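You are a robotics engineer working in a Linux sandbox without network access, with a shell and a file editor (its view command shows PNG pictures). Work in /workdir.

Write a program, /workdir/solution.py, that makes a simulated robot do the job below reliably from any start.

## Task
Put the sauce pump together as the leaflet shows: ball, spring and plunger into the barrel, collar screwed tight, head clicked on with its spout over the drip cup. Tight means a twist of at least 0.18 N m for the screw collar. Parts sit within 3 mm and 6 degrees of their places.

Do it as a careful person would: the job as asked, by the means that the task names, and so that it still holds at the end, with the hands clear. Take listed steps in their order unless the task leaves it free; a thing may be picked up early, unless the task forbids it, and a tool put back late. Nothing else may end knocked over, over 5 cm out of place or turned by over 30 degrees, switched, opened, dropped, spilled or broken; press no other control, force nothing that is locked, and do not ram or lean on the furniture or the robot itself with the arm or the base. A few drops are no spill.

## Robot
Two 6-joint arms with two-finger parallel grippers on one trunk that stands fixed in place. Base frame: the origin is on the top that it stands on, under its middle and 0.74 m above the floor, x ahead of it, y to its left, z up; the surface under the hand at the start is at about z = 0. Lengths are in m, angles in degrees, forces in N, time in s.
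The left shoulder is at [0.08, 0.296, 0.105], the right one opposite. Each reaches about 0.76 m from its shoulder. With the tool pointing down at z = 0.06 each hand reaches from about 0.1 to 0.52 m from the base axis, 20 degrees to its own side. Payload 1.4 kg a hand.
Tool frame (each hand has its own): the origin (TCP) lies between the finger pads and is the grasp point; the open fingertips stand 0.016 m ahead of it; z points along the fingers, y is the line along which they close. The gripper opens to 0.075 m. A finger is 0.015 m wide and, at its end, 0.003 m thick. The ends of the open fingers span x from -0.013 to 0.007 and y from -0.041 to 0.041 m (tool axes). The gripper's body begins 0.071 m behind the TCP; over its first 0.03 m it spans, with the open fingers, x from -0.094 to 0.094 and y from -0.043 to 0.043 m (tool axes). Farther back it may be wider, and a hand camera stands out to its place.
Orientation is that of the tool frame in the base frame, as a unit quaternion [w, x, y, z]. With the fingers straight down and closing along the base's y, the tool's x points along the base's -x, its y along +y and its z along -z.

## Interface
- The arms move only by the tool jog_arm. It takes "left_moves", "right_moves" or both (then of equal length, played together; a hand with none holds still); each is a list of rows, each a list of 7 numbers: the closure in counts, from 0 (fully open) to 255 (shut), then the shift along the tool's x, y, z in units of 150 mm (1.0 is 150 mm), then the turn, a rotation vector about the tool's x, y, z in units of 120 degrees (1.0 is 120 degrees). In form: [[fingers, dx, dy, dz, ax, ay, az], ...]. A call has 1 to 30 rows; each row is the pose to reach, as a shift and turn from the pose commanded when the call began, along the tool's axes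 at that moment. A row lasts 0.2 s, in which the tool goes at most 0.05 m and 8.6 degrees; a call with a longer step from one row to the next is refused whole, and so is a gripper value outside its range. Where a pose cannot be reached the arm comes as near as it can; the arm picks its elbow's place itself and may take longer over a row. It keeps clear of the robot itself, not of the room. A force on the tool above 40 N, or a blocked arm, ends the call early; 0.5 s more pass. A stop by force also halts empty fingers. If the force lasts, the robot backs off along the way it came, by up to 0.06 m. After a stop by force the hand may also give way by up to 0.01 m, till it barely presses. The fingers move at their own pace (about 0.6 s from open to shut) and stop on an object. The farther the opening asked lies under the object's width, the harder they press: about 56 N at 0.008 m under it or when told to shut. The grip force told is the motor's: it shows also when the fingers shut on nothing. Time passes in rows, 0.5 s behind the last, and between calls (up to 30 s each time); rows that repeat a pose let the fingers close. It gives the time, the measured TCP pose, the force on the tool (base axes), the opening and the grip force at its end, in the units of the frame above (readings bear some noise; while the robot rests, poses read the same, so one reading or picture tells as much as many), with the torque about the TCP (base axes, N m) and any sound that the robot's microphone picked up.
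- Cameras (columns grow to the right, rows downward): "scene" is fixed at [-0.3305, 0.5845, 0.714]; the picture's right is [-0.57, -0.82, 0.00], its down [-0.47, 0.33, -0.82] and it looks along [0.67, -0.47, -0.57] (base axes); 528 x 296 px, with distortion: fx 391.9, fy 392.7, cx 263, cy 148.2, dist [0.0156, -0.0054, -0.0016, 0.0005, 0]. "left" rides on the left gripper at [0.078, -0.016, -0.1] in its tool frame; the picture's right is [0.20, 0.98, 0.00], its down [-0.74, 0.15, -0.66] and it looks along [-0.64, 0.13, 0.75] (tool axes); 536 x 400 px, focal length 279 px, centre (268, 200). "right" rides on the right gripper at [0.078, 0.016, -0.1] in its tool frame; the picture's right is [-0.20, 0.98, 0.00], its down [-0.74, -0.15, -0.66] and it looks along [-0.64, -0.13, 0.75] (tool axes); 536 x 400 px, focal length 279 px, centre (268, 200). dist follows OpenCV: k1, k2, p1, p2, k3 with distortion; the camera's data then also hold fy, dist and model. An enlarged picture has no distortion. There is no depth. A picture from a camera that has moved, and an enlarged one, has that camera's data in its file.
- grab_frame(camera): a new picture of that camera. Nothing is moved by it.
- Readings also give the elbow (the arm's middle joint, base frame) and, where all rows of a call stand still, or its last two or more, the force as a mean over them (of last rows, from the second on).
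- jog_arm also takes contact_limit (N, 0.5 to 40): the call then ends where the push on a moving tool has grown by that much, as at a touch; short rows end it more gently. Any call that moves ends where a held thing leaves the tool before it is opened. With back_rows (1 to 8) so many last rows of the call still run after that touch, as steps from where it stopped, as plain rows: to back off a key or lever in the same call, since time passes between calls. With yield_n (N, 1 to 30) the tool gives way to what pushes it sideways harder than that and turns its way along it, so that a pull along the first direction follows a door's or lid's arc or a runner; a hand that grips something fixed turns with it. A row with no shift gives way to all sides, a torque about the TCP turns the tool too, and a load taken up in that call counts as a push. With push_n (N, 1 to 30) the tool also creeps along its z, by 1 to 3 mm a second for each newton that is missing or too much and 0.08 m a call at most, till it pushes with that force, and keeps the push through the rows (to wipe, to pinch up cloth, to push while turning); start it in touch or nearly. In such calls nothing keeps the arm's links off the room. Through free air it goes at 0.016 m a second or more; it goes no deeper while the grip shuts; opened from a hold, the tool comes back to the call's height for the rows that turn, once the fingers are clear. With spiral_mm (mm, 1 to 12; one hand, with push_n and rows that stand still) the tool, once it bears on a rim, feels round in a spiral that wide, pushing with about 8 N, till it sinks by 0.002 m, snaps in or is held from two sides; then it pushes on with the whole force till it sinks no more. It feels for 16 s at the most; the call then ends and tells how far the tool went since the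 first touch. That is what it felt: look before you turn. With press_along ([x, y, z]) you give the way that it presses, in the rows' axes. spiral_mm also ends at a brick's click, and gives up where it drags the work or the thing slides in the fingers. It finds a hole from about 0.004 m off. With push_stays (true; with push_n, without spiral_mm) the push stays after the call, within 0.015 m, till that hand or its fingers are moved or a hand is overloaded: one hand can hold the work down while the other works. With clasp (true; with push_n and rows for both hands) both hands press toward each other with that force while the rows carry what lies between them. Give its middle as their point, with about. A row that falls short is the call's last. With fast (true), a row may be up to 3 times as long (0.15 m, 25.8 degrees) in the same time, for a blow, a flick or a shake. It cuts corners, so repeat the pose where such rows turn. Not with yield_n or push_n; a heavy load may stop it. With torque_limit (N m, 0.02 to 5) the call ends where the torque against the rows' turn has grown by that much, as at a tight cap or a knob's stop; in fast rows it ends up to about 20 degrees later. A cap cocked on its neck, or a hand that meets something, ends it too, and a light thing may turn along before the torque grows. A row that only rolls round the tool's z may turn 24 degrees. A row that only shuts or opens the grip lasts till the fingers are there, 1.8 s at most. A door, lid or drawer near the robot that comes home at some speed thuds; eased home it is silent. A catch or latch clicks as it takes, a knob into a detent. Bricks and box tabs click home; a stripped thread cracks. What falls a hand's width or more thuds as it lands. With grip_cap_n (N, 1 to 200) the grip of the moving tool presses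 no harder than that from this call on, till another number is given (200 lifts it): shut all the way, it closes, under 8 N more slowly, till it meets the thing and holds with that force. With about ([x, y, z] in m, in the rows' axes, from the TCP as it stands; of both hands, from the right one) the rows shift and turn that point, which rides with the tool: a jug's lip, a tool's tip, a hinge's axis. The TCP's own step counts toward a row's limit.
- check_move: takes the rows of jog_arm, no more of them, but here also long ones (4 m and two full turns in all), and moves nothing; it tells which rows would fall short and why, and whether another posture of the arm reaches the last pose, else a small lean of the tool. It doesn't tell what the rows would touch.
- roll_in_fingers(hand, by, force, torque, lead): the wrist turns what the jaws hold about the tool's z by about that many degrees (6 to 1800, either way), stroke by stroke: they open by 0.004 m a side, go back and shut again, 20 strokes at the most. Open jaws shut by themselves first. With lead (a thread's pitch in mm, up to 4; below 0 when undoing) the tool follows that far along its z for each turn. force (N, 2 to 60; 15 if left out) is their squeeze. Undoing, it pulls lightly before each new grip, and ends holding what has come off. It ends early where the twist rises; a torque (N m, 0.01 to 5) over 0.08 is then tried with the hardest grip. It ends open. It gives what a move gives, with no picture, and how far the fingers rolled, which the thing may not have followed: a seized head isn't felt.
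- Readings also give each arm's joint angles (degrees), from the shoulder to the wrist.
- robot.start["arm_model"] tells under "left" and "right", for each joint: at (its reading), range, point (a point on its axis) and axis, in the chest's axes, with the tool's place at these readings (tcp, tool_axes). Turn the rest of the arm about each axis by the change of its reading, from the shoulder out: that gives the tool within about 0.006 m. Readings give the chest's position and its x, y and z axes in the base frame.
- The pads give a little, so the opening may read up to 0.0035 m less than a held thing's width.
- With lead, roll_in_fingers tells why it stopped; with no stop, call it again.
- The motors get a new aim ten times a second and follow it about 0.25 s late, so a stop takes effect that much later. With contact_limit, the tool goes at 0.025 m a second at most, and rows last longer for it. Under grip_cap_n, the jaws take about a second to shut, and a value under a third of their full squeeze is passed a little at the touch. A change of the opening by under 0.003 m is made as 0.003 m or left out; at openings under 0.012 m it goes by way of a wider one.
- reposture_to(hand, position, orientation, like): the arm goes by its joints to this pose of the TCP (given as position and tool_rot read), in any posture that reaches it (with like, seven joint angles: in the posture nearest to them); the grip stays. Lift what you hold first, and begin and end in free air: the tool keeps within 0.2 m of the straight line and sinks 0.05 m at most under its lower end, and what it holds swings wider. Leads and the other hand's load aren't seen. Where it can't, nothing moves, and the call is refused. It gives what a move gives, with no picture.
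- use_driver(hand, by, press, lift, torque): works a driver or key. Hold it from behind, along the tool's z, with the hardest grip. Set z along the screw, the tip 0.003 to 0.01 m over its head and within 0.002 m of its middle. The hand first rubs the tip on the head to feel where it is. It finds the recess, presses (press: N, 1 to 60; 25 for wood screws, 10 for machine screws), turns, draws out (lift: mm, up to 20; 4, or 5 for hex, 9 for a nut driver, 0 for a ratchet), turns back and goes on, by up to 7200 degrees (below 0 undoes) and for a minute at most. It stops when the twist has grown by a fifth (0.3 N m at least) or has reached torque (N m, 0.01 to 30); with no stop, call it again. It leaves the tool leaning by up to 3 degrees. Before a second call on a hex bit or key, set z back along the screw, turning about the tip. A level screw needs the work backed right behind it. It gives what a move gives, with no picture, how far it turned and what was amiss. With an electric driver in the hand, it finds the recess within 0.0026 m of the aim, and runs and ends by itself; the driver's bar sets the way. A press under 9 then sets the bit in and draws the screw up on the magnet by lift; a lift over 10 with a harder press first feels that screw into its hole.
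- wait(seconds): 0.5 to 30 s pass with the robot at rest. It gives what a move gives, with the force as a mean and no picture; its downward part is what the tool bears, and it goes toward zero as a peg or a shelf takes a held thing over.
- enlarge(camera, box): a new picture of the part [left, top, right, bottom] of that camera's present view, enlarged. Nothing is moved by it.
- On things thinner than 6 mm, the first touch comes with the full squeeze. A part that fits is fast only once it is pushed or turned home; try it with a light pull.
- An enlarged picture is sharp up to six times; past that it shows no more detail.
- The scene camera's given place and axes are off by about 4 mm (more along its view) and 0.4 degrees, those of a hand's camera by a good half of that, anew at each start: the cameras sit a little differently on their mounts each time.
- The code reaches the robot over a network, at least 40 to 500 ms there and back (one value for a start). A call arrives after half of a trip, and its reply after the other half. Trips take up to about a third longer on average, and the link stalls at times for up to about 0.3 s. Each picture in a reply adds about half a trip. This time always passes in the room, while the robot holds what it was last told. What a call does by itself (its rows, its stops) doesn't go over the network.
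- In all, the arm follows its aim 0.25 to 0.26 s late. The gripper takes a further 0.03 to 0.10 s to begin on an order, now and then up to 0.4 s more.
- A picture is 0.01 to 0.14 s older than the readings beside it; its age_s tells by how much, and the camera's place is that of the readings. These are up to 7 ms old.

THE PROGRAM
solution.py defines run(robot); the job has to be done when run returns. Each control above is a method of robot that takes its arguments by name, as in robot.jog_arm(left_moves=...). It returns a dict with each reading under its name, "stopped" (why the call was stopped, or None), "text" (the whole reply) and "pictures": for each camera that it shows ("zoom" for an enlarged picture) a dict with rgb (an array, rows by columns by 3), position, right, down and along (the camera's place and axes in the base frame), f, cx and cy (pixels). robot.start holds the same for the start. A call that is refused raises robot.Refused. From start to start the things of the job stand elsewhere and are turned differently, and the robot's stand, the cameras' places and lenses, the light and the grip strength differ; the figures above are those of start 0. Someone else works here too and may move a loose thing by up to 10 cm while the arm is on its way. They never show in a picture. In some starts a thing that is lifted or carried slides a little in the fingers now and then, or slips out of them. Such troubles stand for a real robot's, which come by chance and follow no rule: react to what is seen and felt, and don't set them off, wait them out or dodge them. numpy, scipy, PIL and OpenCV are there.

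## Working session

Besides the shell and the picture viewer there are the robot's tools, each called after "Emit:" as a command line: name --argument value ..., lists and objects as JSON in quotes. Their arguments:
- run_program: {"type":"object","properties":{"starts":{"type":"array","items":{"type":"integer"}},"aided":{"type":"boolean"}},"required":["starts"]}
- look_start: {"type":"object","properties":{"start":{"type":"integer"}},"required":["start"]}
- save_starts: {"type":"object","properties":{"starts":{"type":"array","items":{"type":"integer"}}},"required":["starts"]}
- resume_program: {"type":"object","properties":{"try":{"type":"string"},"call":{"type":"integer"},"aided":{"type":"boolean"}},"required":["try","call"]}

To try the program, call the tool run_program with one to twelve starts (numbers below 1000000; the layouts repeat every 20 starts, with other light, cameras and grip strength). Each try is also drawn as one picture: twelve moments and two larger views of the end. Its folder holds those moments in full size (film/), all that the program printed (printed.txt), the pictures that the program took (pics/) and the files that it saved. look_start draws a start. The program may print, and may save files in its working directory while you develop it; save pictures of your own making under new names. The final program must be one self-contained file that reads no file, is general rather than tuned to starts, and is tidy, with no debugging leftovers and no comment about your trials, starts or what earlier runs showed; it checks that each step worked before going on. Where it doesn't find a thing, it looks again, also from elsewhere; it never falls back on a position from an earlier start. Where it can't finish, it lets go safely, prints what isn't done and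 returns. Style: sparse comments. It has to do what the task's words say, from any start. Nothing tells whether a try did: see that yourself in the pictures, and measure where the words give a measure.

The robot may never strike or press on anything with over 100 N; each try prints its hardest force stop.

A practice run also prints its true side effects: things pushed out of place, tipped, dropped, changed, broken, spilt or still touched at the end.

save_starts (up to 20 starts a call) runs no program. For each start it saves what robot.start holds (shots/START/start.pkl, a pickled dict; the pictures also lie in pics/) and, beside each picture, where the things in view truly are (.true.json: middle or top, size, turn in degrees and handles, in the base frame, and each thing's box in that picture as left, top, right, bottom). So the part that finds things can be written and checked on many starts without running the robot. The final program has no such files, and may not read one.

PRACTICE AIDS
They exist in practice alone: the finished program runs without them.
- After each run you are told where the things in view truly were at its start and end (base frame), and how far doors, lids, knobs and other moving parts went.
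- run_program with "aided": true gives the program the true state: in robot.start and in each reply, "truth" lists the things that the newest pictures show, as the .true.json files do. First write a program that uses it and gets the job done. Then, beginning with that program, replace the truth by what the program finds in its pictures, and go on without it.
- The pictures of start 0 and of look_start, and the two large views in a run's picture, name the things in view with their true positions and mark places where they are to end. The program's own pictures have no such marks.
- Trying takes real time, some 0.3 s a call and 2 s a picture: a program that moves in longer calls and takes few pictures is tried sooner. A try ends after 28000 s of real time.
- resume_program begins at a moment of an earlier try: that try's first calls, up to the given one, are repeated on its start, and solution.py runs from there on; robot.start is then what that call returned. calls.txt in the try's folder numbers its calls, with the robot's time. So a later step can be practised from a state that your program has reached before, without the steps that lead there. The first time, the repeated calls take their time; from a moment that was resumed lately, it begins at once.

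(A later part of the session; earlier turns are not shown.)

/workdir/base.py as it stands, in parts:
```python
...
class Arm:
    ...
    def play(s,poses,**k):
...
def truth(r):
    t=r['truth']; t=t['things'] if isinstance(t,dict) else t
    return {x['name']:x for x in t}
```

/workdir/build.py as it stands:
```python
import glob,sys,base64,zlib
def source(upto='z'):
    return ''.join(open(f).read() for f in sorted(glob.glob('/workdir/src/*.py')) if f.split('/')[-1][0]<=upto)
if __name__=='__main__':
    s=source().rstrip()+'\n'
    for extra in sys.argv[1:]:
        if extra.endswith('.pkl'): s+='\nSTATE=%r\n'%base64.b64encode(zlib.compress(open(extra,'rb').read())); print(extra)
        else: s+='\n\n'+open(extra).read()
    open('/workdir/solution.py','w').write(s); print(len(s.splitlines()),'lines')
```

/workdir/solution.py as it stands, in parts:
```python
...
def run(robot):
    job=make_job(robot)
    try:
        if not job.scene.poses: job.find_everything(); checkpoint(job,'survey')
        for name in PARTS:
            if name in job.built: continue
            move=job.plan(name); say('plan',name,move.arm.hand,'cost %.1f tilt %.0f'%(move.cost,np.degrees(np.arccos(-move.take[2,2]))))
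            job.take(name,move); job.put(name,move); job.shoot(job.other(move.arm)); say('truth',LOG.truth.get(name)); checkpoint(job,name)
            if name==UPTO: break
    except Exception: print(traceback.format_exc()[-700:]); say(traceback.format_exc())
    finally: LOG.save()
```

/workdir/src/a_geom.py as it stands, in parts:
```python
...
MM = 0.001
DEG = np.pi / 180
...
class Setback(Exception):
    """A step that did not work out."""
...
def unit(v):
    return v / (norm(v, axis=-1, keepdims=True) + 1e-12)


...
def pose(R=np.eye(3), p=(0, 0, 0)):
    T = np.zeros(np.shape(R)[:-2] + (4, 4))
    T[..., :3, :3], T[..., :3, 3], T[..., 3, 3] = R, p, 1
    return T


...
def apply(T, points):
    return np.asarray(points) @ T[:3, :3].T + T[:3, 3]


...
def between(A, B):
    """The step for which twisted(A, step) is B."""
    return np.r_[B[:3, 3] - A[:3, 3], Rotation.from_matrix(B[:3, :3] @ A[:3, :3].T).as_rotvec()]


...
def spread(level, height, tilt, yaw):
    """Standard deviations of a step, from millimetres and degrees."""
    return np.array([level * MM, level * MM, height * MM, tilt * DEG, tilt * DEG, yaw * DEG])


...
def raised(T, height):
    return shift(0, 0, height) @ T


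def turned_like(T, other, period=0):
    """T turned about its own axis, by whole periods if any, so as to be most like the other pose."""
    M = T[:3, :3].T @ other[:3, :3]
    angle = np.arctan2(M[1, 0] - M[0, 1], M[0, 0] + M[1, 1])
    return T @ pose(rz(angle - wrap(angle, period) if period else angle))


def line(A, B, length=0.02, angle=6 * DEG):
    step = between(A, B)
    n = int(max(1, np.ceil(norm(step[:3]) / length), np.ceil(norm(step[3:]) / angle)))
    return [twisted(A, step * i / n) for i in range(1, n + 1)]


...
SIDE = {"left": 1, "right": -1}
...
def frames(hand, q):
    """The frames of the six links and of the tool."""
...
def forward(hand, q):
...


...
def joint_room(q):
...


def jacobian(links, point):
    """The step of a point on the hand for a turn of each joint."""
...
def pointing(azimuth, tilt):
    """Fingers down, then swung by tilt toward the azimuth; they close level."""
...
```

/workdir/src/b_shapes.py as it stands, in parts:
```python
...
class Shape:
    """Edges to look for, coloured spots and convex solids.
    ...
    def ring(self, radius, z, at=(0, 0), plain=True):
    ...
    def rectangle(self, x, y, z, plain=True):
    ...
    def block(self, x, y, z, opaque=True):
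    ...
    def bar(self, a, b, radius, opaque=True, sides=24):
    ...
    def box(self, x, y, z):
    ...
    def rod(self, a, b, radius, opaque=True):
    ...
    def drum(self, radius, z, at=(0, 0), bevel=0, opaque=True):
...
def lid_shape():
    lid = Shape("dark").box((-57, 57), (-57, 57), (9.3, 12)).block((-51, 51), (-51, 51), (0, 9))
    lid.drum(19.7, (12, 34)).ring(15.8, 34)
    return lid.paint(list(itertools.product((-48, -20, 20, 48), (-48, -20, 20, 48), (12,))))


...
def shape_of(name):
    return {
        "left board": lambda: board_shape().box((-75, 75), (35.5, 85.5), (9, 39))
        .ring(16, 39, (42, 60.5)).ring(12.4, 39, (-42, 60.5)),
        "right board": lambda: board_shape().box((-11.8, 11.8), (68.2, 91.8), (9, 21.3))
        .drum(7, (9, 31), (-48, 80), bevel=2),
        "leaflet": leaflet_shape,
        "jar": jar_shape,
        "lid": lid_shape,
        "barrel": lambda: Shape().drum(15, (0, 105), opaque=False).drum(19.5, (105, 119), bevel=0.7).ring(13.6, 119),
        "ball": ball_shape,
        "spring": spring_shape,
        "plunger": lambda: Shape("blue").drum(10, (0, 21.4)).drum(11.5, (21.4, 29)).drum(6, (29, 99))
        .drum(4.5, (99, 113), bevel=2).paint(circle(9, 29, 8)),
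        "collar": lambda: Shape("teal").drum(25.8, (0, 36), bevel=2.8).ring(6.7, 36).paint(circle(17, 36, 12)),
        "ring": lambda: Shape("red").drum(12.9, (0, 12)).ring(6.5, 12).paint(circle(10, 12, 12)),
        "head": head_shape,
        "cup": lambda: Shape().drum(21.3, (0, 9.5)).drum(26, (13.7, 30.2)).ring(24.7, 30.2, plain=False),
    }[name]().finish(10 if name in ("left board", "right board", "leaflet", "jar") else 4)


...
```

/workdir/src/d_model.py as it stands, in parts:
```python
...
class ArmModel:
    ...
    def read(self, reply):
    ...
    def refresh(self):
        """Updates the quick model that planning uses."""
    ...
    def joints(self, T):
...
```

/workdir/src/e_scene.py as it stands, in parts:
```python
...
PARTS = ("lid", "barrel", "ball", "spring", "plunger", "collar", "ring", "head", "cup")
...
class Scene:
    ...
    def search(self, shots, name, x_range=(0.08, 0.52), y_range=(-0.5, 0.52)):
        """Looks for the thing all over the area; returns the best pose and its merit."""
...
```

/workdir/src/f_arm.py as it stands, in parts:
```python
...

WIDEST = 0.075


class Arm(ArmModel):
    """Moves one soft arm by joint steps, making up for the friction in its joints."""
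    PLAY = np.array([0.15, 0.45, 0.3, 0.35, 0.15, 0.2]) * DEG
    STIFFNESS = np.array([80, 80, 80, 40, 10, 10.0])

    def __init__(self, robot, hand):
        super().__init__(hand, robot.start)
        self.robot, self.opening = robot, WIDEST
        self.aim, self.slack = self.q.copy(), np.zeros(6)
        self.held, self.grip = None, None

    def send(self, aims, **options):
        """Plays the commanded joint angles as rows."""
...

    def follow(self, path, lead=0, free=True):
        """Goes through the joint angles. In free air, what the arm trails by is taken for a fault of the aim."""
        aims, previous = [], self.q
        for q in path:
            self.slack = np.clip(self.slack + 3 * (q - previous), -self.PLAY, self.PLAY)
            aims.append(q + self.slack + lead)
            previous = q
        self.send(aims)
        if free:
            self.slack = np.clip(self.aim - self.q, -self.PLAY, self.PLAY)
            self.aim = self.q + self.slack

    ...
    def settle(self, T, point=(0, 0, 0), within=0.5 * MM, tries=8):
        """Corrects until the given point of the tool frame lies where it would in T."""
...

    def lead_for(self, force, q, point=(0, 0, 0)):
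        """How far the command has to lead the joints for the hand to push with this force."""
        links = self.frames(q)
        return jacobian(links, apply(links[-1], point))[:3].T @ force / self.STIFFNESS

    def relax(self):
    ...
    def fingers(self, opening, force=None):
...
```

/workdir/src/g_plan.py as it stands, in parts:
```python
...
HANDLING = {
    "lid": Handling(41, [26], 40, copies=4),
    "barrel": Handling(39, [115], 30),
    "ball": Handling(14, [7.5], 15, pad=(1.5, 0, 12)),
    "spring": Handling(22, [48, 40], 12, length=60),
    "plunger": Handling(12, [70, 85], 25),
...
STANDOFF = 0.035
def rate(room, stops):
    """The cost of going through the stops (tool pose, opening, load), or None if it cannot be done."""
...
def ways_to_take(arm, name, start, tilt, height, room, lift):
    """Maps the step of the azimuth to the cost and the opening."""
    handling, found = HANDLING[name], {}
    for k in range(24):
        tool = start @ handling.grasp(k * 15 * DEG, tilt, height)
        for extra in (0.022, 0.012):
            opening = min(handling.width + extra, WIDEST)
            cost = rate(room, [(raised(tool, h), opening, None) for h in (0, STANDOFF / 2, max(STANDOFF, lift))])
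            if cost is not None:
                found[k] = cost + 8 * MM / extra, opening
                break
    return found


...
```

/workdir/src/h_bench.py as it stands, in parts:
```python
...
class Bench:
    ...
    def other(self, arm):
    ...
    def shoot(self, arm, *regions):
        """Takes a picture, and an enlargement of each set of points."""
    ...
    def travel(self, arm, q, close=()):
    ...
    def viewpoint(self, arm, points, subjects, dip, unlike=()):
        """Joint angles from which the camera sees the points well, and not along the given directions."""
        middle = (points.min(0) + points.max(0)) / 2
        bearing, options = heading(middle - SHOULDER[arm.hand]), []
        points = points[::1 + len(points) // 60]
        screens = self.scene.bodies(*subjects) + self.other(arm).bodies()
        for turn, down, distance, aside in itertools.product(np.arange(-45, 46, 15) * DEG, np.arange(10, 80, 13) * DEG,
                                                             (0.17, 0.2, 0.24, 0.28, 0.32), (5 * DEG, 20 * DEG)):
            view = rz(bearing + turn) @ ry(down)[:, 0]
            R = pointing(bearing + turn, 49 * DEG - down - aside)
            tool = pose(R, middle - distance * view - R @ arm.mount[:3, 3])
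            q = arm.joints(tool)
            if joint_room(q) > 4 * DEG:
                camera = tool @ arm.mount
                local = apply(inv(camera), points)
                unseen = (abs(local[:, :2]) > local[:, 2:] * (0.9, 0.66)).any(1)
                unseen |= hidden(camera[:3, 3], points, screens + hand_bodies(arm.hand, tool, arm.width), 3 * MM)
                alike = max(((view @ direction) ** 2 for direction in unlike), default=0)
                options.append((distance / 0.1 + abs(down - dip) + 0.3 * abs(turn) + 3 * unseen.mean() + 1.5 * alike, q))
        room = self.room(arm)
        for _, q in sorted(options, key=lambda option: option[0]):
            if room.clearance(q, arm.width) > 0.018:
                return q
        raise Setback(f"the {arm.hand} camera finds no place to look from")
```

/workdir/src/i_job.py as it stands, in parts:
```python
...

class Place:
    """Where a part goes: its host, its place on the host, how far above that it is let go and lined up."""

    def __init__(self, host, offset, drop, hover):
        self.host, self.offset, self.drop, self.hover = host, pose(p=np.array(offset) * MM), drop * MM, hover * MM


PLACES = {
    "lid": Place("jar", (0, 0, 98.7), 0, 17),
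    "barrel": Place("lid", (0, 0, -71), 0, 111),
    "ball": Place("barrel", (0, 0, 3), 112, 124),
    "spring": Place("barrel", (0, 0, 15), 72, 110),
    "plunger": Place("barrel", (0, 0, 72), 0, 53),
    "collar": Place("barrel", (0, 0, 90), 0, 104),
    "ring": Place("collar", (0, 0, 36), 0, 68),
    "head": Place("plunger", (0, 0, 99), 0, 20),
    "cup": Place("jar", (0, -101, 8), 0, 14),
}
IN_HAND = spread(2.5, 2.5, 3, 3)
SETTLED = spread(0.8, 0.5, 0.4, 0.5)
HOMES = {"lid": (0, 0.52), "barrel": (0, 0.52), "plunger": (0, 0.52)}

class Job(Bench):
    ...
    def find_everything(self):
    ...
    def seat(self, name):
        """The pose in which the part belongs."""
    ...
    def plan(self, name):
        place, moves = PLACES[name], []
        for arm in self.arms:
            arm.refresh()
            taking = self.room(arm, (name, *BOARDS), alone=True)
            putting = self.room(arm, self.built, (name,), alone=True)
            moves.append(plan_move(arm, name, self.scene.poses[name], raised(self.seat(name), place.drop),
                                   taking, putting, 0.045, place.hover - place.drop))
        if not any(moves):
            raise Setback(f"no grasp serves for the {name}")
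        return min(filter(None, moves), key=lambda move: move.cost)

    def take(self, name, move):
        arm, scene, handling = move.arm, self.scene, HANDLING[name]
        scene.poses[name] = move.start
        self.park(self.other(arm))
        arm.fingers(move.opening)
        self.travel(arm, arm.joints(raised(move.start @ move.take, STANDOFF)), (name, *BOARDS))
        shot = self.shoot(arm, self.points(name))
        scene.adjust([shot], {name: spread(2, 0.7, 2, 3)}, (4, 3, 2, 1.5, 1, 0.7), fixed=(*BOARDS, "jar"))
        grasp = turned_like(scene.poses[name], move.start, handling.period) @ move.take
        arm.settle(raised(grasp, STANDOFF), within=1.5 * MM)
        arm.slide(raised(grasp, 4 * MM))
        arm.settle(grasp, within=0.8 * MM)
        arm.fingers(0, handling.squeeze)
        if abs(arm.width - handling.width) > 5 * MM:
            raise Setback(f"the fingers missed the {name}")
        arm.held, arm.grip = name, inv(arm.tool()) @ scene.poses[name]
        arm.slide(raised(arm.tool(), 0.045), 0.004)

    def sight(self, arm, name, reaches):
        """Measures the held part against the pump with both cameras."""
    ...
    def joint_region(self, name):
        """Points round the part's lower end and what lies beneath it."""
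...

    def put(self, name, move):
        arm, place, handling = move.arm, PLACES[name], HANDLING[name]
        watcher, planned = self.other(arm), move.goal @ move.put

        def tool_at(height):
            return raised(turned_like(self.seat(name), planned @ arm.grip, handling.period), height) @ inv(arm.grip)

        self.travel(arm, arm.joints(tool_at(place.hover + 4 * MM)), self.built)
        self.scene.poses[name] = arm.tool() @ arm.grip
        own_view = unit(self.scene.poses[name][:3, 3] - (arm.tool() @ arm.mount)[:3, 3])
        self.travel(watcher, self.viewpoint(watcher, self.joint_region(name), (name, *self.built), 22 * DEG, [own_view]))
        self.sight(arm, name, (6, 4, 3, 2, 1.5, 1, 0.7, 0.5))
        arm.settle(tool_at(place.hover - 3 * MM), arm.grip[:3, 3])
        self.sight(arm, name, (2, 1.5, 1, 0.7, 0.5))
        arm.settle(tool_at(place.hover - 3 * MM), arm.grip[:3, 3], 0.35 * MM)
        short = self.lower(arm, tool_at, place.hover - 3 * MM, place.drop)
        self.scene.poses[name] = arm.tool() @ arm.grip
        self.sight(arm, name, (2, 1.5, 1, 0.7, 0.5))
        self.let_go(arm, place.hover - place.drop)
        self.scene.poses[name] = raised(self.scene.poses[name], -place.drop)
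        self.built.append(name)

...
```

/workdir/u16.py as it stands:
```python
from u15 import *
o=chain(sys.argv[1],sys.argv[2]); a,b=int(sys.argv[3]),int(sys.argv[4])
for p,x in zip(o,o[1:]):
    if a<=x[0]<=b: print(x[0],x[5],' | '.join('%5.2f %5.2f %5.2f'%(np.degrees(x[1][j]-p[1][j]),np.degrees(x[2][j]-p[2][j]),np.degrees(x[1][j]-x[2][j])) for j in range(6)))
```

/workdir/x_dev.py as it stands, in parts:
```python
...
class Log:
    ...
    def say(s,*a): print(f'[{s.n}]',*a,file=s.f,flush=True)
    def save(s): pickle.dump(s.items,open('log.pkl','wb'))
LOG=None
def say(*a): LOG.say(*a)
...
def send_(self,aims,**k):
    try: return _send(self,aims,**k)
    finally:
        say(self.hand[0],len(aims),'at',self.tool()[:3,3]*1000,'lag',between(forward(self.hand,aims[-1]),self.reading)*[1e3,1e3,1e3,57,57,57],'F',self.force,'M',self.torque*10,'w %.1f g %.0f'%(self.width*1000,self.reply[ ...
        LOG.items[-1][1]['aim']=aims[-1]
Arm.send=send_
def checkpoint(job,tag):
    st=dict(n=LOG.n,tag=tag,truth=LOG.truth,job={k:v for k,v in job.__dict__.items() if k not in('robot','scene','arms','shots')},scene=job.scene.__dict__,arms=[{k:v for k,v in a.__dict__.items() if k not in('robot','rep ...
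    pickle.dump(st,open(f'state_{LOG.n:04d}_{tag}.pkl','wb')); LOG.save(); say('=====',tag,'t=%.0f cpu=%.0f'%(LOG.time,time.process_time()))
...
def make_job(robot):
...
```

View /workdir/v/a.png

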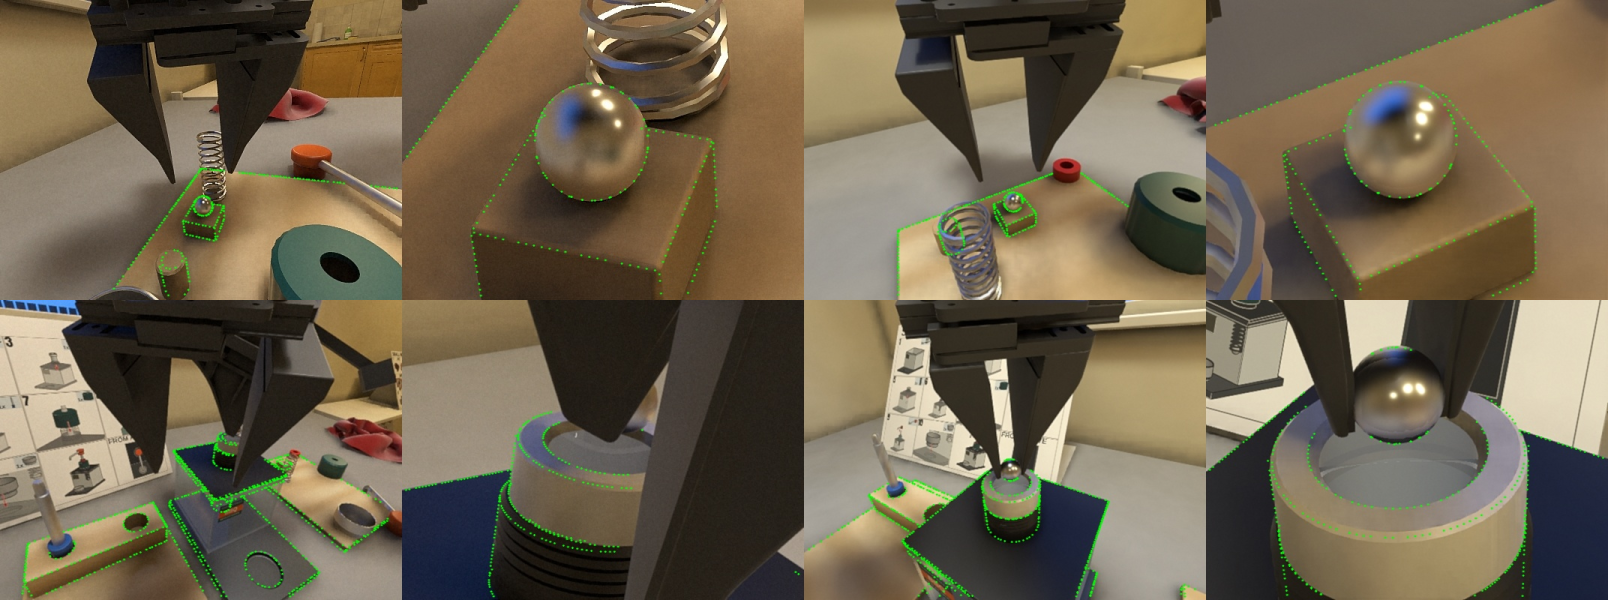

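```bash
cd /workdir; python3 - <<'E'
def sub(f,a,b,n=1):
    s=open(f).read(); assert s.count(a)>=1,(f,a); open(f,'w').write(s.replace(a,b) if n==0 else s.replace(a,b,n))
sub('src/b_shapes.py','''    lid = Shape("dark").box((-57, 57), (-57, 57), (9.3, 12)).block((-51, 51), (-51, 51), (0, 9))
    lid.drum(19.7, (12, 34)).ring(15.8, 34)
''','''    lid = Shape("dark").box((-56.8, 56.8), (-56.8, 56.8), (8, 11.9)).block((-50, 50), (-50, 50), (0, 8))
    lid.rectangle((-50, 50), (-50, 50), 0, plain=False).drum(20.9, (12, 34), bevel=1.4).ring(17, 34)
''')
sub('src/b_shapes.py','''Shape().drum(15, (0, 105), opaque=False).drum(19.5, (105, 119), bevel=0.7).ring(13.6, 119),''','''Shape().rod((0, 0, 3), (0, 0, 105), 15, opaque=False).bar((0, 0, 0), (0, 0, 3), 13, opaque=False)
        .ring(13, 0, plain=False).drum(19.5, (105, 119), bevel=0.7).ring(13.6, 119),''')
sub('src/g_plan.py','''            cost = rate(room, [(raised(tool, h), opening, None) for h in (0, STANDOFF / 2, max(STANDOFF, lift))])
''','''            stops = [(raised(tool, h), width, None) for h in (0, STANDOFF / 2) for width in (opening, handling.width)]
            cost = rate(room, stops + [(raised(tool, lift), opening, None)])
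''')
s=open('src/f_arm.py').read()
a=s.index('    def follow('); b=s.index('    def lead_for(')
s=s[:a]+'''    def follow(self, path):
        """Goes through the joint angles in free air, leading each joint by its play."""
        aims, previous = [], self.q
        for q in path:
            self.trim = np.clip(self.trim + 3 * (q - previous), -self.PLAY, self.PLAY)
            aims.append(q + self.trim)
            previous = q
        self.send(aims)
        self.trim = np.clip(self.aim - self.q, -self.PLAY, self.PLAY)
        self.aim = self.q + self.trim

    def path_to(self, T, length=0.008):
        """Joint angles along the straight line to the true pose T."""
        self.refresh()
        path = [self.joints(P) for P in line(self.tool(), T, length, 4 * DEG)]
        if min(joint_room(q) for q in path) < 0:
            raise Setback(f"the {self.hand} arm cannot reach")
        return path

    def slide(self, T, length=0.008):
        self.follow(self.path_to(T, length))

    def step(self, T, point=(0, 0, 0), gains=STEERING):
        """One short step of a steady motion. Returns what the point misses by, which also trims the next step."""
        self.send([self.path_to(T)[-1] + self.trim])
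        tool = self.tool()
        miss = np.r_[apply(T, point) - apply(tool, point), between(tool, T)[3:]]
        self.trim += np.linalg.solve(jacobian(self.frames(self.q), apply(tool, point)), gains * miss)
        return miss[:3]

'''+s[b:]
s=s.replace('self.slack','self.trim').replace('WIDEST = 0.075\n','WIDEST = 0.075\nSTEERING = np.array([0.7, 0.7, 0.6, 0.35, 0.35, 0.35])\n').replace('[0.15, 0.45, 0.3, 0.35, 0.15, 0.2]','[0.2, 0.55, 0.55, 0.5, 0.2, 0.25]')
open('src/f_arm.py','w').write(s)
sub('src/h_bench.py','R = pointing(bearing + turn, 49','R = pointing(bearing + turn + SIDE[arm.hand] * 8 * DEG, 49')
s=open('src/i_job.py').read()
a=s.index('class Place'); b=s.index('IN_HAND')
s=s[:a]+'''class Place:
    """Where a part goes: its host, its place on it, and how far above that it enters and is let go."""

    def __init__(self, host, offset, entry, drop=0, play=0.6):
        self.host, self.offset = host, pose(p=np.array(offset) * MM)
        self.entry, self.drop, self.play = entry * MM, drop * MM, play * MM


PLACES = {
    "lid": Place("jar", (0, 0, 100), 8),
    "barrel": Place("lid", (0, 0, -71), 105, play=1),
    "ball": Place("barrel", (0, 0, 6), 113, drop=110, play=1),
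    "spring": Place("barrel", (0, 0, 15), 104, drop=72, play=1),
    "plunger": Place("barrel", (0, 0, 72), 47, play=1),
    "collar": Place("barrel", (0, 0, 88), 97),
    "ring": Place("collar", (0, 0, 36), 61),
    "head": Place("plunger", (0, 0, 99), 14),
    "cup": Place("jar", (0, -101, 8), 4),
}
RUN_UP = 0.022
'''+s[b:]
s=s.replace('taking, putting, 0.045, place.hover - place.drop)','taking, putting, 0.045, place.entry + RUN_UP - place.drop)')
a=s.index('        arm.settle(raised(grasp, STANDOFF)'); b=s.index('        arm.fingers(0, handling.squeeze)')
s=s[:a]+'''        arm.slide(raised(grasp, STANDOFF - 5 * MM))
        arm.slide(raised(grasp, 18 * MM))
        for height in np.array([12, 7, 3, 0]) * MM:
            arm.step(raised(grasp, height), handling.pad)
'''+s[b:]
a=s.index('    def put(')
s=s[:a]+'''    def bring(self, name, move):
        """Carries the part over its place and has the other hand's camera watch."""
        arm, watcher = move.arm, self.other(move.arm)
        self.travel(arm, arm.joints(self.tool_at(name, move, PLACES[name].entry + RUN_UP)), self.built)
        self.scene.poses[name] = arm.tool() @ arm.grip
        own_view = unit(self.scene.poses[name][:3, 3] - (arm.tool() @ arm.mount)[:3, 3])
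        self.travel(watcher, self.viewpoint(watcher, self.joint_region(name), (name, *self.built), 22 * DEG, [own_view]))
        self.sight(arm, name, (6, 4, 3, 2, 1.5, 1, 0.7, 0.5))

    def tool_at(self, name, move, height):
        """The tool's pose that holds the part so far above its place."""
        grip = move.arm.grip
        return raised(turned_like(self.seat(name), move.goal @ move.put @ grip, HANDLING[name].period), height) @ inv(grip)

    def line_up(self, name, move):
        """Brings the part just above its entry. The joints only steer finely while they keep moving one way."""
        arm, place = move.arm, PLACES[name]
        for _ in range(3):
            for height in (RUN_UP, 14 * MM):
                arm.slide(self.tool_at(name, move, place.entry + height))
            for height in np.array([11, 8.5, 6]) * MM:
                arm.step(self.tool_at(name, move, place.entry + height), arm.grip[:3, 3])
            self.sight(arm, name, (2, 1.5, 1, 0.7, 0.5))
            for height in np.array([4.5, 3, 2, 1]) * MM:
                miss = arm.step(self.tool_at(name, move, place.entry + height), arm.grip[:3, 3])
                if norm(miss[:2]) < place.play:
                    return

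    def lower(self, name, move, end):
        """Goes straight down until something is in the way; returns the height reached."""
        arm, height = move.arm, PLACES[name].entry + 1 * MM
        while height > end:
            height = max(end, height - (2.5 * MM if height > PLACES[name].entry - 8 * MM else 5 * MM))
            miss = arm.step(self.tool_at(name, move, height), arm.grip[:3, 3], np.array([0.3, 0.3, 0, 0.1, 0.1, 0.1]))
            if miss[2] < -5 * MM:
                break
        self.scene.poses[name] = arm.tool() @ arm.grip
        return height - miss[2]

    def put(self, name, move):
        arm, place = move.arm, PLACES[name]
        self.bring(name, move)
        self.line_up(name, move)
        reached = self.lower(name, move, place.drop or -25 * MM)
        say('reached', name, reached * 1000, LOG.truth.get(name))
        self.let_go(arm, max(place.entry + 8 * MM - reached, 0.02))
        self.scene.poses[name] = raised(self.scene.poses[name], -place.drop)
        self.built.append(name)

    def let_go(self, arm, rise):
        arm.relax()
        arm.fingers(arm.width + (0.006 if arm.held == "ball" else 0.011))
        arm.held = None
        arm.slide(raised(arm.tool(), rise))
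'''
s=s.replace('SETTLED = spread(0.8, 0.5, 0.4, 0.5)','SETTLED = spread(0.8, 0.3, 0.15, 0.5)')
open('src/i_job.py','w').write(s)
sub('x_dev.py',"say(self.hand[0],len(aims),'at',self.tool()[:3,3]*1000,'lag',between(forward(self.hand,aims[-1]),self.reading)*[1e3,1e3,1e3,57,57,57],","say(self.hand[0],len(aims),'at',self.tool()[:3,3]*1000,")
sub('x_dev.py','def checkpoint','''_step=Arm.step
def step_(self,T,*a,**k):
    m=_step(self,T,*a,**k); say('  miss',m*1000,np.degrees(between(self.tool(),T)[3:])); return m
Arm.step=step_
def checkpoint''')
E
cat > x2.py <<'E'
UPTO='collar'
def run(robot):
    job=make_job(robot)
    try:
        if not job.scene.poses: job.find_everything(); checkpoint(job,'survey')
        for name in PARTS:
            if name in job.built: continue
            move=job.plan(name); say('plan',name,move.arm.hand,'cost %.1f tilt %.0f'%(move.cost,np.degrees(np.arccos(-move.take[2,2]))))
            job.take(name,move); job.put(name,move); job.shoot(job.other(move.arm),job.joint_region(name)); say('truth',LOG.truth.get(name)); checkpoint(job,name)
            if name==UPTO: break
    except Exception: print(traceback.format_exc()[-200:]); say(traceback.format_exc())
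    finally: LOG.save()
E
python3 - <<'E'
import sys; sys.path.insert(0,'/workdir')
from dev import *
for h in SIDE:
    R=pointing(SIDE[h]*8*DEG,0); print(h,R@unit(np.array([-.078,.016*SIDE[h],.116])))
E
python3 build.py x_dev.py x2.py; python3 -c "import solution"
```

```text
left [ 0.53  0.19 -0.82]
right [ 0.53 -0.19 -0.82]
1552 lines
```

```bash
cd /workdir; sed -i 's/bearing + turn + SIDE\[arm.hand\] \* 8/bearing + turn - SIDE[arm.hand] * 8/' src/h_bench.py; python3 build.py x_dev.py x2.py
```

```text
1552 lines
```

Emit:
run_program --starts '[11,12,9]' --aided true

```text
start 11: the program ran to its end; ended at 288 s after 207 calls; force stops 0; side effects: pump plunger is still touched; picture: runs/012_start11/film.png
truly, at the start (base frame, m): sauce pump jar middle [0.317, 0.022, 0.054], turned -92.0 degrees; square pump lid middle [0.229, 0.184, 0.026], turned -84.0 degrees; pump barrel middle [0.417, 0.162, 0.069], turned -108.0 degrees; valve ball middle [0.408, -0.203, 0.027], turned -92.0 degrees; pump spring middle [0.37, -0.161, 0.039], turned 164.0 degrees; pump plunger middle [0.375, 0.232, 0.078], turned -90.0 degrees; portion ring middle [0.43, -0.273, 0.015], turned 14.0 degrees; screw collar middle [0.342, -0.283, 0.027], turned 46.0 degrees; spout head middle [0.228, -0.263, 0.013], turned 50.0 degrees; left pump board middle [0.315, 0.19, 0.02], turned -90.0 degrees; right pump board middle [0.328, -0.199, 0.016], turned -92.0 degrees; sauce pump leaflet middle [0.579, 0.254, 0.133], turned -85.0 degrees; napkin middle [0.399, -0.579, 0.021], its own corners [[0.52, -0.565, 0.001], [0.462, -0.646, 0.001], [0.266, -0.597, 0.001], [0.421, -0.485, 0.015]], 26% lying open
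truly, at the end (base frame, m): sauce pump jar middle [0.317, 0.022, 0.054], turned -92.0 degrees; square pump lid middle [0.355, 0.021, 0.117], turned -92.0 degrees; pump barrel middle [0.186, 0.043, 0.023], turned -71.0 degrees; pump spring middle [0.332, -0.001, 0.027], turned 135.0 degrees; pump plunger middle [0.376, 0.233, 0.078], turned -91.0 degrees; portion ring middle [0.43, -0.273, 0.015], turned 14.0 degrees; drip cup middle [0.236, -0.153, 0.024], turned -4.0 degrees; screw collar middle [0.342, -0.283, 0.027], turned 46.0 degrees; spout head middle [0.228, -0.263, 0.013], turned 50.0 degrees; left pump board middle [0.315, 0.19, 0.02], turned -90.0 degrees; sauce pump leaflet middle [0.579, 0.254, 0.133], turned -85.0 degrees; right pump board middle [0.328, -0.2, 0.016], turned -92.0 degrees
et(name)); checkpoint(job,name)
    ~~~~~~~~^^^^^^^^^^^
  File "solution.py", line 1399, in take
    raise Setback(f"the fingers missed the {name}")
<run_path>.Setback: the fingers missed the plunger

start 12: the program ran to its end; ended at 260 s after 149 calls; force stops 0; side effects: pump ball is still touched; picture: runs/012_start12/film.png
truly, at the start (base frame, m): sauce pump jar middle [0.255, 0.0, 0.054], turned -90.0 degrees; square pump lid middle [0.191, 0.157, 0.026], turned 150.0 degrees; pump barrel middle [0.325, 0.148, 0.071], turned -90.0 degrees; valve ball middle [0.345, -0.19, 0.027], turned -90.0 degrees; pump spring middle [0.393, -0.101, 0.03], turned -52.0 degrees; pump plunger middle [0.325, 0.232, 0.078], turned -90.0 degrees; portion ring middle [0.376, -0.267, 0.015], turned 65.0 degrees; drip cup middle [0.156, -0.129, 0.024], turned -155.0 degrees; screw collar middle [0.312, -0.132, 0.027], turned 30.0 degrees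; spout head middle [0.226, -0.26, 0.016], turned -155.0 degrees; sauce pump leaflet middle [0.533, 0.299, 0.133], turned -92.0 degrees; left pump board middle [0.265, 0.19, 0.02], turned -90.0 degrees; right pump board middle [0.265, -0.19, 0.016], turned -90.0 degrees; napkin middle [0.349, -0.579, 0.021], its own corners [[0.47, -0.565, 0.001], [0.412, -0.646, 0.001], [0.216, -0.597, 0.001], [0.371, -0.485, 0.015]], 26% lying open
truly, at the end (base frame, m): sauce pump jar middle [0.255, 0.0, 0.054], turned -90.0 degrees; square pump lid middle [0.293, 0.0, 0.117], turned 180.0 degrees; pump barrel middle [0.293, -0.001, 0.089], turned -105.0 degrees; valve ball middle [0.344, -0.189, 0.028], turned -86.0 degrees; pump spring middle [0.393, -0.101, 0.03], turned -52.0 degrees; pump plunger middle [0.325, 0.232, 0.078], turned -90.0 degrees; portion ring middle [0.375, -0.27, 0.015], turned 64.0 degrees; drip cup middle [0.157, -0.13, 0.024], turned -155.0 degrees; screw collar middle [0.313, -0.134, 0.027], turned 30.0 degrees; spout head middle [0.225, -0.26, 0.016], turned -155.0 degrees; right pump board middle [0.265, -0.192, 0.016], turned -91.0 degrees; left pump board middle [0.265, 0.19, 0.02], turned -90.0 degrees; sauce pump leaflet middle [0.533, 0.299, 0.133], turned -92.0 degrees; napkin middle [0.349, -0.579, 0.021], its own corners [[0.47, -0.565, 0.001], [0.412, -0.646, 0.001], [0.216, -0.597, 0.001], [0.371, -0.485, 0.015]], 26% lying open
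hand} arm was stopped: {self.reply['stopped']}")
<run_path>.Setback: the right arm was stopped: stopped in row 2 (right hand): the held thing left the tool; the commanded pose is now the measured one

start 9: the program ran to its end; ended at 428 s after 270 calls; force stops 0; side effects: pump collar is still touched; picture: runs/012_start9/film.png
truly, at the start (base frame, m): sauce pump jar middle [0.269, 0.049, 0.054], turned -91.0 degrees; square pump lid middle [0.189, 0.212, 0.026], turned -162.0 degrees; pump barrel middle [0.365, 0.21, 0.069], turned -161.0 degrees; pump spring middle [0.346, -0.189, 0.039], turned -13.0 degrees; pump plunger middle [0.324, 0.273, 0.078], turned -92.0 degrees; portion ring middle [0.386, -0.126, 0.012], turned 159.0 degrees; drip cup middle [0.175, -0.09, 0.024], turned 76.0 degrees; screw collar middle [0.27, -0.098, 0.027], turned -90.0 degrees; spout head middle [0.266, -0.21, 0.016], turned 148.0 degrees; sauce pump leaflet middle [0.545, 0.353, 0.133], turned -90.0 degrees; left pump board middle [0.263, 0.233, 0.02], turned -92.0 degrees; right pump board middle [0.265, -0.14, 0.016], turned -90.0 degrees; napkin middle [0.349, -0.529, 0.021], its own corners [[0.47, -0.515, 0.001], [0.412, -0.596, 0.001], [0.216, -0.547, 0.001], [0.371, -0.435, 0.015]], 26% lying open
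truly, at the end (base frame, m): sauce pump jar middle [0.269, 0.049, 0.054], turned -91.0 degrees; square pump lid middle [0.307, 0.048, 0.117], turned 179.0 degrees; pump barrel middle [0.307, 0.048, 0.089], turned 171.0 degrees; pump plunger middle [-0.047, 0.072, 0.009], turned 65.0 degrees; portion ring middle [0.386, -0.126, 0.012], turned 158.0 degrees; drip cup middle [0.175, -0.09, 0.024], turned 76.0 degrees; screw collar middle [0.314, 0.042, 0.311], turned -73.0 degrees; spout head middle [0.266, -0.21, 0.016], turned 147.0 degrees; left pump board middle [0.263, 0.233, 0.02], turned -92.0 degrees; sauce pump leaflet middle [0.545, 0.353, 0.133], turned -90.0 degrees; right pump board middle [0.265, -0.14, 0.016], turned -90.0 degrees
^^^^^^^^^^^^^^^^^
  File "solution.py", line 1318, in viewpoint
    raise Setback(f"the {arm.hand} camera finds no place to look from")
<run_path>.Setback: the left camera finds no place to look from
```

```bash
cd /workdir; cat > lg.py <<'E'
import sys,glob,re
f=glob.glob(f'runs/{sys.argv[1]}/log.txt')[0]; a,b=int(sys.argv[2]),int(sys.argv[3]); pat=sys.argv[4] if len(sys.argv)>4 else ''
for l in open(f):
    m=re.match(r'\[(\d+)\]',l)
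    if m and a<=int(m[1])<=b and re.search(pat,l):
        l=re.sub(r'\[ +','[',re.sub(r' +',' ',l.rstrip())).replace('; the commanded pose is now the measured one','').replace("'",'').replace('. ',' ').replace(' ]',']')
        l=re.sub(r'name: [a-z ]+, |size: \[.*?\], |, foot_top_z: \[.*?\]|, box: \[.*?\]','',l)
        print(l[:int(sys.argv[5]) if len(sys.argv)>5 else 300])
E
python3 lg.py 012_start11 40 125 'adj|plan|reach|stop|cap' 200; echo; python3 lg.py 012_start12 130 149 '' 150; echo;  python3 lg.py 012_start9 150 270 'adj|plan|reach|stop|cap|truth' 130
```

```text
[40] adjust [l, l, l, l, l, l, l, l, l, r, r, r, r, r, r, r, r, r] left board s0.81/1640 d[-0.4 -0.1 -0] err[1.6 -0.1 -0.6] tilt 0.0/0 | right board s0.77/1073 d[-0.5 -0.2 -0] err[2.7 -0.9 -0.6] tilt 
[40] plan lid left cost 2.3 tilt 12
[44] adjust [l] lid s0.91/615 d[-0.8 -0.2 1.5] err[1.3 -0.5 0.6] tilt 0.6/0
[51] l 2 at [227.6 185.7 42.6] F [1.2 0.2 2.6] M [0.5 0.3 0.1] w 40.8 g 40 {grip_cap_n: 40}
[58] adjust [l, r] lid s0.72/925 d[2.4 0.9 -0.2] err[3.1 -1 -0.2] tilt 0.3/1 | jar s0.63/589 d[0.9 0.6 0.1] err[3.2 0.5 0.3] tilt 0.1/0
[67] adjust [l, r] lid s0.84/936 d[-1.1 1 -0.1] err[3 0.2 0.4] tilt 0.6/1 | jar s0.70/594 d[-0.8 -0.4 0] err[2.5 0.2 0.3] tilt 0.1/0
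[70] reached lid 12.290463152768904 {centre: [0.357, 0.02, 0.13], yaw: -92.0, tilt: 1}
[75] plan barrel left cost 2.7 tilt 38
[80] adjust [l] barrel s0.84/371 d[-0.8 0.9 0.3] err[1.4 1 0.3] tilt 0.5/0
[87] l 2 at [412.9 166.4 130.7] F [-1.3 -0.4 0.9] M [0.2 0.5 0.4] w 37.4 g 28 {grip_cap_n: 30}
[94] adjust [l, r] barrel s0.82/278 d[-0 -1.9 0.4] err[0.6 -1.3 1.3] tilt 0.2/1 | jar s0.82/149 d[-0.9 0.1 0] err[1.6 0.2 0.3] tilt 0.1/0 | lid s0.24/484 d[1.2 -1.1 0] err[5.7 -2.2 12.6] tilt 1.1/0
[103] adjust [l, r] barrel s0.86/288 d[0.8 0.5 0] err[1.3 -1.2 1.9] tilt 0.4/1 | jar s0.81/146 d[0.4 0.2 0] err[2 0.3 0.4] tilt 0.2/0 | lid s0.22/544 d[-0.2 -0.4 -0.3] err[5.5 -2.6 12.2] tilt 1.1/0
[111] reached barrel 94.06904066581691 {centre: [0.361, 0.018, 0.193], yaw: -124.0, tilt: 2}
[116] plan ball right cost 3.7 tilt 38
[121] adjust [r] ball s0.74/100 d[0.4 0.5 0.1] err[2.4 0.1 0.9] tilt 1.4/0

[130] l 1 at [291.4 2.1 155.4] F [1 -1.3 1.7] M [0.5 0.5 0.4] w 37.7 g 27
[130] miss [-0.9 0.7 1.1] [-0.1 0.1 -0.1]
[131] l 1 at [290.2 2 152.4] F [1.1 -2.4 2.7] M [0.9 0.2 0.1] w 37.7 g 28
[131] miss [0 1.4 -1] [0.2 0.3 0]
[132] l 1 at [291.1 2.5 152.3] F [1 -0.8 4.3] M [0.7 0.4 0.2] w 37.7 g 28
[132] miss [-1.8 2 -5.9] [0.7 0.7 -0.1]
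[132] reached barrel 1.9436456264785322 {centre: [0.293, -0.002, 0.09], yaw: -106.0, tilt: 1}
[133] l 2 at [290.1 1.7 152.7] F [2.1 -2 1.2] M [0.5 0.6 -0.6] w 37.7 g 27
[134] l 2 at [290.6 1.3 152.6] F [0.6 0.5 -0.2] M [-0.1 0.5 -0.3] w 48.9 g 0
[135] l 14 at [290.4 1.5 264.6] F [-1.5 2.2 -2.7] M [0.1 -0.4 -0.2] w 48.9 g 0
[137] truth {centre: [0.293, -0.001, 0.089], yaw: -105.0, tilt: 0}
[137] ===== barrel t=0 cpu=53
[137] plan ball right cost 3.0 tilt 20
[138] l 14 at [248 324.2 197.3] F [2.9 -0.4 1.6] M [0.2 0.3 0.1] w 48.9 g 0
[139] r 2 at [228.2 -85.5 154.2] F [0.5 -0.4 0.4] M [-0.1 0.4 -0.3] w 35.9 g 0
[140] r 7 at [345.4 -190.2 72.6] F [-0.2 0 1] M [-0.1 0.2 0.2] w 35.9 g 0
[142] adjust [r] ball s0.82/100 d[1.2 1.1 0.2] err[4.2 0.4 -0.2] tilt 1.3/0
[143] r 1 at [348.7 -189.5 70.3] F [0.7 0.9 1] M [-0.4 1.2 0.2] w 35.9 g 0
[144] r 2 at [347.3 -189.6 56.5] F [0 0 0.7] M [-0.4 0.4 0.1] w 35.9 g 0
[145] r 1 at [346.8 -190 50.8] F [-0.4 0 2.3] M [-0.2 0.3 -0.1] w 35.9 g 0
[145] miss [-0.4 -0.1 0.2] [-0 0.1 0.2]
[146] r 1 at [346.8 -190.3 45.4] F [0.5 1.5 0.8] M [0.3 -0.1 0.2] w 35.9 g 0
[146] miss [-0.4 0.2 0.6] [-0 0.1 0.2]
[147] r 1 at [346.6 -189.8 42.3] F [2 0.3 1.6] M [-0.4 0.4 0.2] w 35.9 g 0
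[147] miss [-0.2 -0.3 -0.3] [-0 0.1 0.1]
[148] r 1 at [345.5 -190.1 38.8] F [0.2 -0.6 0.8] M [-0.3 0.2 0] w 35.9 g 0
[148] miss [0.9 0.1 0.2] [0.1 0 0.1]
[149] r 2 at [348.4 -186.4 39.7] F [-1.2 -0.5 1.6] M [0.6 -0.3 0.1] w 13.0 g 10 {grip_cap_n: 15} stopped in row 2 (right hand): the held thing left th
[149] Traceback (most recent call last):

[153] adjust [l, r] ball s0.87/59 d[-0.1 -0.4 -0.1] err[2.5 0.1 0.7] tilt 0.3/1 | jar s0.88/83 d[0.2 -0.3 0] err[0.8 -0.2 0.3] til
[157] reached ball 110.24648048133436 {centre: [0.309, 0.046, 0.209], yaw: -91.0, tilt: 1}
[162] truth {centre: [0.307, 0.047, 0.042], yaw: 173.0, tilt: 167}
[162] plan spring left cost 2.6 tilt 32
[167] adjust [l] spring s0.54/1610 d[3.4 -0.5 -0.8] err[4 -0.8 0.5] tilt 1.9/0
[174] l 2 at [346.3 -185.3 61.2] F [1.1 -1.9 -0.2] M [0.2 0.3 -0.1] w 21.7 g 13 {grip_cap_n: 12}
[181] adjust [l, r] spring s0.52/2046 d[1.4 -0.2 -0.1] err[4 -2.1 -2.9] tilt 3.6/0 | jar s0.89/80 d[0.3 -0.3 0] err[1 -0.5 0.4] ti
[190] adjust [l, r] spring s0.57/2038 d[0.9 0.3 0.2] err[3 -2.5 -2.6] tilt 0.7/4 | jar s0.86/82 d[-0 -0 0.] err[1 -0.5 0.4] tilt 0
[200] reached spring 71.69979919614153 {centre: [0.308, 0.047, 0.206], yaw: -6.0, tilt: 5}
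[205] truth {centre: [0.307, 0.047, 0.071], yaw: -9.0, tilt: 0}
[205] plan plunger left cost 2.8 tilt 38
[210] adjust [l] plunger s0.85/311 d[0.7 0.9 0.2] err[1.6 -0.1 0.3] tilt 1.2/0
[217] l 2 at [319.6 273.5 110.7] F [-0.8 0.8 -0.2] M [0 -0.1 0] w 10.9 g 25 {grip_cap_n: 25}
[224] adjust [l, r] plunger s0.72/397 d[-1 0.4 1.6] err[0.4 -1.3 1.2] tilt 0.2/1 | jar s0.68/59 d[2.6 0.4 -0] err[3.6 0.1 0.4] til
[233] adjust [l, r] plunger s0.69/396 d[0.1 0.8 -0.6] err[-0.4 -1.4 1.4] tilt 0.3/1 | jar s0.69/58 d[0.2 0.1 -0] err[3.8 0.2 0.4] 
[250] reached plunger -9.615912875347295 {centre: [0.313, 0.044, 0.204], yaw: -137.0, tilt: 3}
[255] truth {centre: [-0.047, 0.072, 0.009], yaw: 65.0, tilt: 95}
[255] plan collar right cost 2.7 tilt 45
[260] adjust [r] collar s0.94/428 d[3.7 0.2 -0.2] err[3.7 0.5 0.1] tilt 0.1/0
[267] r 2 at [268.3 -102.9 37.4] F [-0.5 -0.6 0.4] M [0.3 -0.1 -0.3] w 51.8 g 35 {grip_cap_n: 40}
```

```bash
cd /workdir; python3 lg.py 012_start11 59 70 '' 110 | paste - - | cut -c1-170; python3 lg.py 012_start9 96 125 '' 110 | grep -v adjust| paste - - | cut -c1-170; python3 u16.py 012_start11 left 59 71
```

```text
[59] l 1 at [356.1 21.7 163.4] F [1.3 -1.5 -0.2] M [0.1 0.4 -0.5] w 40.8 g 38	[60] l 2 at [355.9 22.1 150.6] F [4 -3.9 0.8] M [0 0.1 -0.2] w 40.8 g 39
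[61] l 1 at [354.8 23.7 152.3] F [3.7 -2.8 1.6] M [0.4 -0.1 0] w 40.8 g 39	[61] miss [0.4 -1 -0.8] [0.1 0.1 -0.3]
[62] l 1 at [355.2 23.5 148.7] F [2.2 -0.9 0.6] M [0.1 0.4 0.1] w 40.8 g 39	[62] miss [0 -0.9 0.3] [0 -0 -0.3]
[63] l 1 at [355.1 22.6 146.7] F [0.8 -0.5 -0.7] M [0 0.4 0] w 40.8 g 39	[63] miss [0.1 0.1 -0.2] [-0.1 0 0.1]
[67] adjust [l, r] lid s0.84/936 d[-1.1 1 -0.1] err[3 0.2 0.4] tilt 0.6/1 | jar s0.70/594 d[-0.8 -0.4 0] err[2	[68] l 1 at [354.4 23.7 146.7] F [-0.8 1.9 -1.9] M [-0.3 0.
[68] miss [0.3 -1.3 -1.1] [0.5 0.4 -0.1]	[69] l 1 at [354.9 23 147.6] F [-1.5 1.5 -2.3] M [-0.5 -0.1 0.1] w 40.8 g 40
[69] miss [-0.2 -0.5 -3.6] [0.7 0.4 -0.1]	[70] l 1 at [356.7 21.5 145.3] F [-0.5 0.2 -1] M [0 0.4 0.2] w 40.8 g 39
[70] miss [-2.2 1.1 -5.8] [0.9 0.7 -0]	[70] reached lid 12.290463152768904 {centre: [0.357, 0.02, 0.13], yaw: -92.0, tilt: 1}
[98] l 1 at [300.7 54.3 281] F [3.2 -1.2 3.2] M [0.6 0.5 -0.2] w 36.7 g 26	[99] l 2 at [300 55.1 271] F [1.6 -1.5 2.8] M [0.1 0.6 -0.1] w 36.7 g 26
[100] l 1 at [300.7 54.4 266.8] F [0.9 -1 0.9] M [0.4 0.2 -0.1] w 36.7 g 25	[100] miss [1 -0.1 0.9] [0 -0.3 0]
[101] l 1 at [300.7 54.4 265.1] F [2.7 -1.4 3.3] M [0.2 0.2 0] w 36.7 g 26	[101] miss [-0.2 -0.1 0.1] [-0 0.2 -0]
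[102] l 1 at [300.6 54.4 262.4] F [2.3 -0.3 2.1] M [0.1 0.5 0] w 36.7 g 26	[102] miss [0 -0.4 0.3] [-0.1 0.1 -0.1]
[107] l 1 at [300.5 54.8 261.9] F [-0.2 0.6 -0.7] M [-0.1 -0.2 -0.3] w 36.7 g 26	[107] miss [-0.9 -0.1 -0.8] [0.3 0.5 -0.1]
[108] l 1 at [301.3 53.7 256.2] F [1.5 -1.2 0.9] M [0.6 0.3 0] w 36.7 g 25	[108] miss [-1.3 0.6 -1] [0.1 0.4 -0.1]
[109] l 1 at [301.1 53.7 252.7] F [1.2 0.2 0.3] M [0.6 0.5 -0.2] w 36.7 g 26	[109] miss [-0.9 -0 0] [-0.2 0.2 -0.2]
[110] l 1 at [300.8 54 249.6] F [1.9 -0.7 1.6] M [0 0.5 -0.3] w 36.7 g 26	[110] miss [-0.6 -0.3 0.6] [-0.2 0.2 -0.2]
[111] l 1 at [301 54 247.] F [1 -0.3 0.3] M [0.4 0.3 -0.2] w 36.7 g 26	[111] miss [-0.7 -0.4 0.7] [-0.2 0.2 -0.2]
[112] l 1 at [301 53.7 242] F [1.2 -2.2 1.8] M [0.4 0.5 0.1] w 36.7 g 25	[112] miss [-0.2 -0.1 0.8] [-0.2 -0.1 -0.2]
[113] l 1 at [300.9 53.6 237.3] F [0.4 -1 1.7] M [0.6 0.8 0.2] w 36.7 g 26	[113] miss [-0.5 0 0.5] [-0.2 0.1 -0.2]
[114] l 1 at [300.5 53.8 232.7] F [2.5 -2 2.4] M [0.8 0.2 -0.2] w 36.7 g 26	[114] miss [-0.2 0.1 -0] [-0.1 0.2 -0.2]
[115] l 1 at [301.4 54 227.4] F [2.4 -1.4 2.7] M [0.5 0.4 0.1] w 36.7 g 26	[115] miss [-0.6 -0.3 0.4] [-0.2 -0.1 -0.2]
[116] l 1 at [300.6 53.8 222.8] F [0.6 -0.2 -0.2] M [0.1 0.1 -0.4] w 36.7 g 26	[116] miss [-0.2 -0.3 -0] [-0.2 0.1 -0.2]
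[117] l 1 at [300.6 53.8 218] F [1.8 -1.9 0.9] M [0.5 -0.2 -0.2] w 36.7 g 26	[117] miss [-0.1 -0 -0.2] [-0.1 0.1 -0.1]
[118] l 1 at [301.4 54.2 213.3] F [1.1 -2 1.4] M [0.5 0.5 0.7] w 36.7 g 26	[118] miss [-1 -0.1 -0.5] [0 0.1 -0]
[119] l 1 at [301.2 54.5 209.4] F [2.1 -1.9 0.9] M [0.1 0 0.3] w 36.7 g 26	[119] miss [-1 -0.3 -1.7] [0.1 0.2 -0.2]
[120] l 1 at [300.5 54.4 208.4] F [1.2 -0.9 2.5] M [1.7 1 0.2] w 36.7 g 26	[120] miss [-1.3 0.8 -5.8] [0.5 0.7 -0.1]
[120] reached barrel 56.769100452700236 {centre: [0.306, 0.049, 0.148], yaw: 168.0, tilt: 3}	[121] l 2 at [301 54.7 208.4] F [0.6 0.2 -0.8] M [0.8 0.6 0] w 36.7 g 28
[122] l 2 at [300.9 54.6 208.5] F [0.3 -0.1 0] M [0 0.1 0.1] w 47.6 g 0	[123] l 8 at [301.2 54.3 266.5] F [-1.3 1.4 -1.1] M [-0.4 0 0] w 47.6 g 0
[125] truth {centre: [0.307, 0.048, 0.089], yaw: 171.0, tilt: 0}	[125] ===== barrel t=0 cpu=51
[125] plan ball left cost 3.0 tilt 26	
59 1 -0.13 -0.22 -0.24 | -1.51  0.05 -0.50 |  1.66 -0.36  0.28 | -1.48 -0.03 -0.51 | -0.16  0.23  0.13 | -0.32 -0.56 -0.42
60 2  0.38  0.13  0.02 | -1.04 -0.27 -1.26 |  3.63  3.39  0.53 | -2.59 -2.46 -0.65 | -0.28 -0.28  0.13 |  0.50  0.06  0.02
61 1 -0.04  0.04 -0.07 | -0.95 -1.29 -0.92 |  1.22  1.56  0.19 | -0.91 -1.01 -0.55 |  0.00  0.03  0.10 |  0.18 -0.03  0.23
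62 1 -0.05  0.04 -0.15 |  0.07  0.03 -0.88 |  0.60  0.79  0.00 | -0.63 -0.71 -0.48 | -0.01 -0.05  0.15 |  0.05  0.03  0.25
63 1 -0.07 -0.18 -0.05 | -0.01  0.11 -1.00 |  0.56  0.29  0.27 | -0.54 -0.36 -0.66 |  0.01  0.10  0.06 |  0.03  0.21  0.08
68 1 -0.16  0.03 -0.23 |  1.14  0.02  0.11 | -1.35  0.09 -1.17 |  0.88 -0.10  0.32 |  0.18  0.01  0.23 | -0.17 -0.12  0.03
69 1 -0.09  0.01 -0.33 |  0.38  0.11  0.38 | -0.06 -0.38 -0.86 | -0.10  0.12  0.10 |  0.05 -0.07  0.34 | -0.06 -0.01 -0.02
70 1 -0.08  0.02 -0.43 |  0.04  0.07  0.35 |  1.47  0.44  0.17 | -1.24 -0.88 -0.26 |  0.07  0.01  0.40 | -0.05  0.05 -0.13
71 2  0.30  0.00 -0.13 | -1.05 -0.08 -0.63 | -0.20  0.11 -0.14 |  0.11 -0.04 -0.11 | -0.07 -0.00  0.33 | -0.09  0.00 -0.22
```

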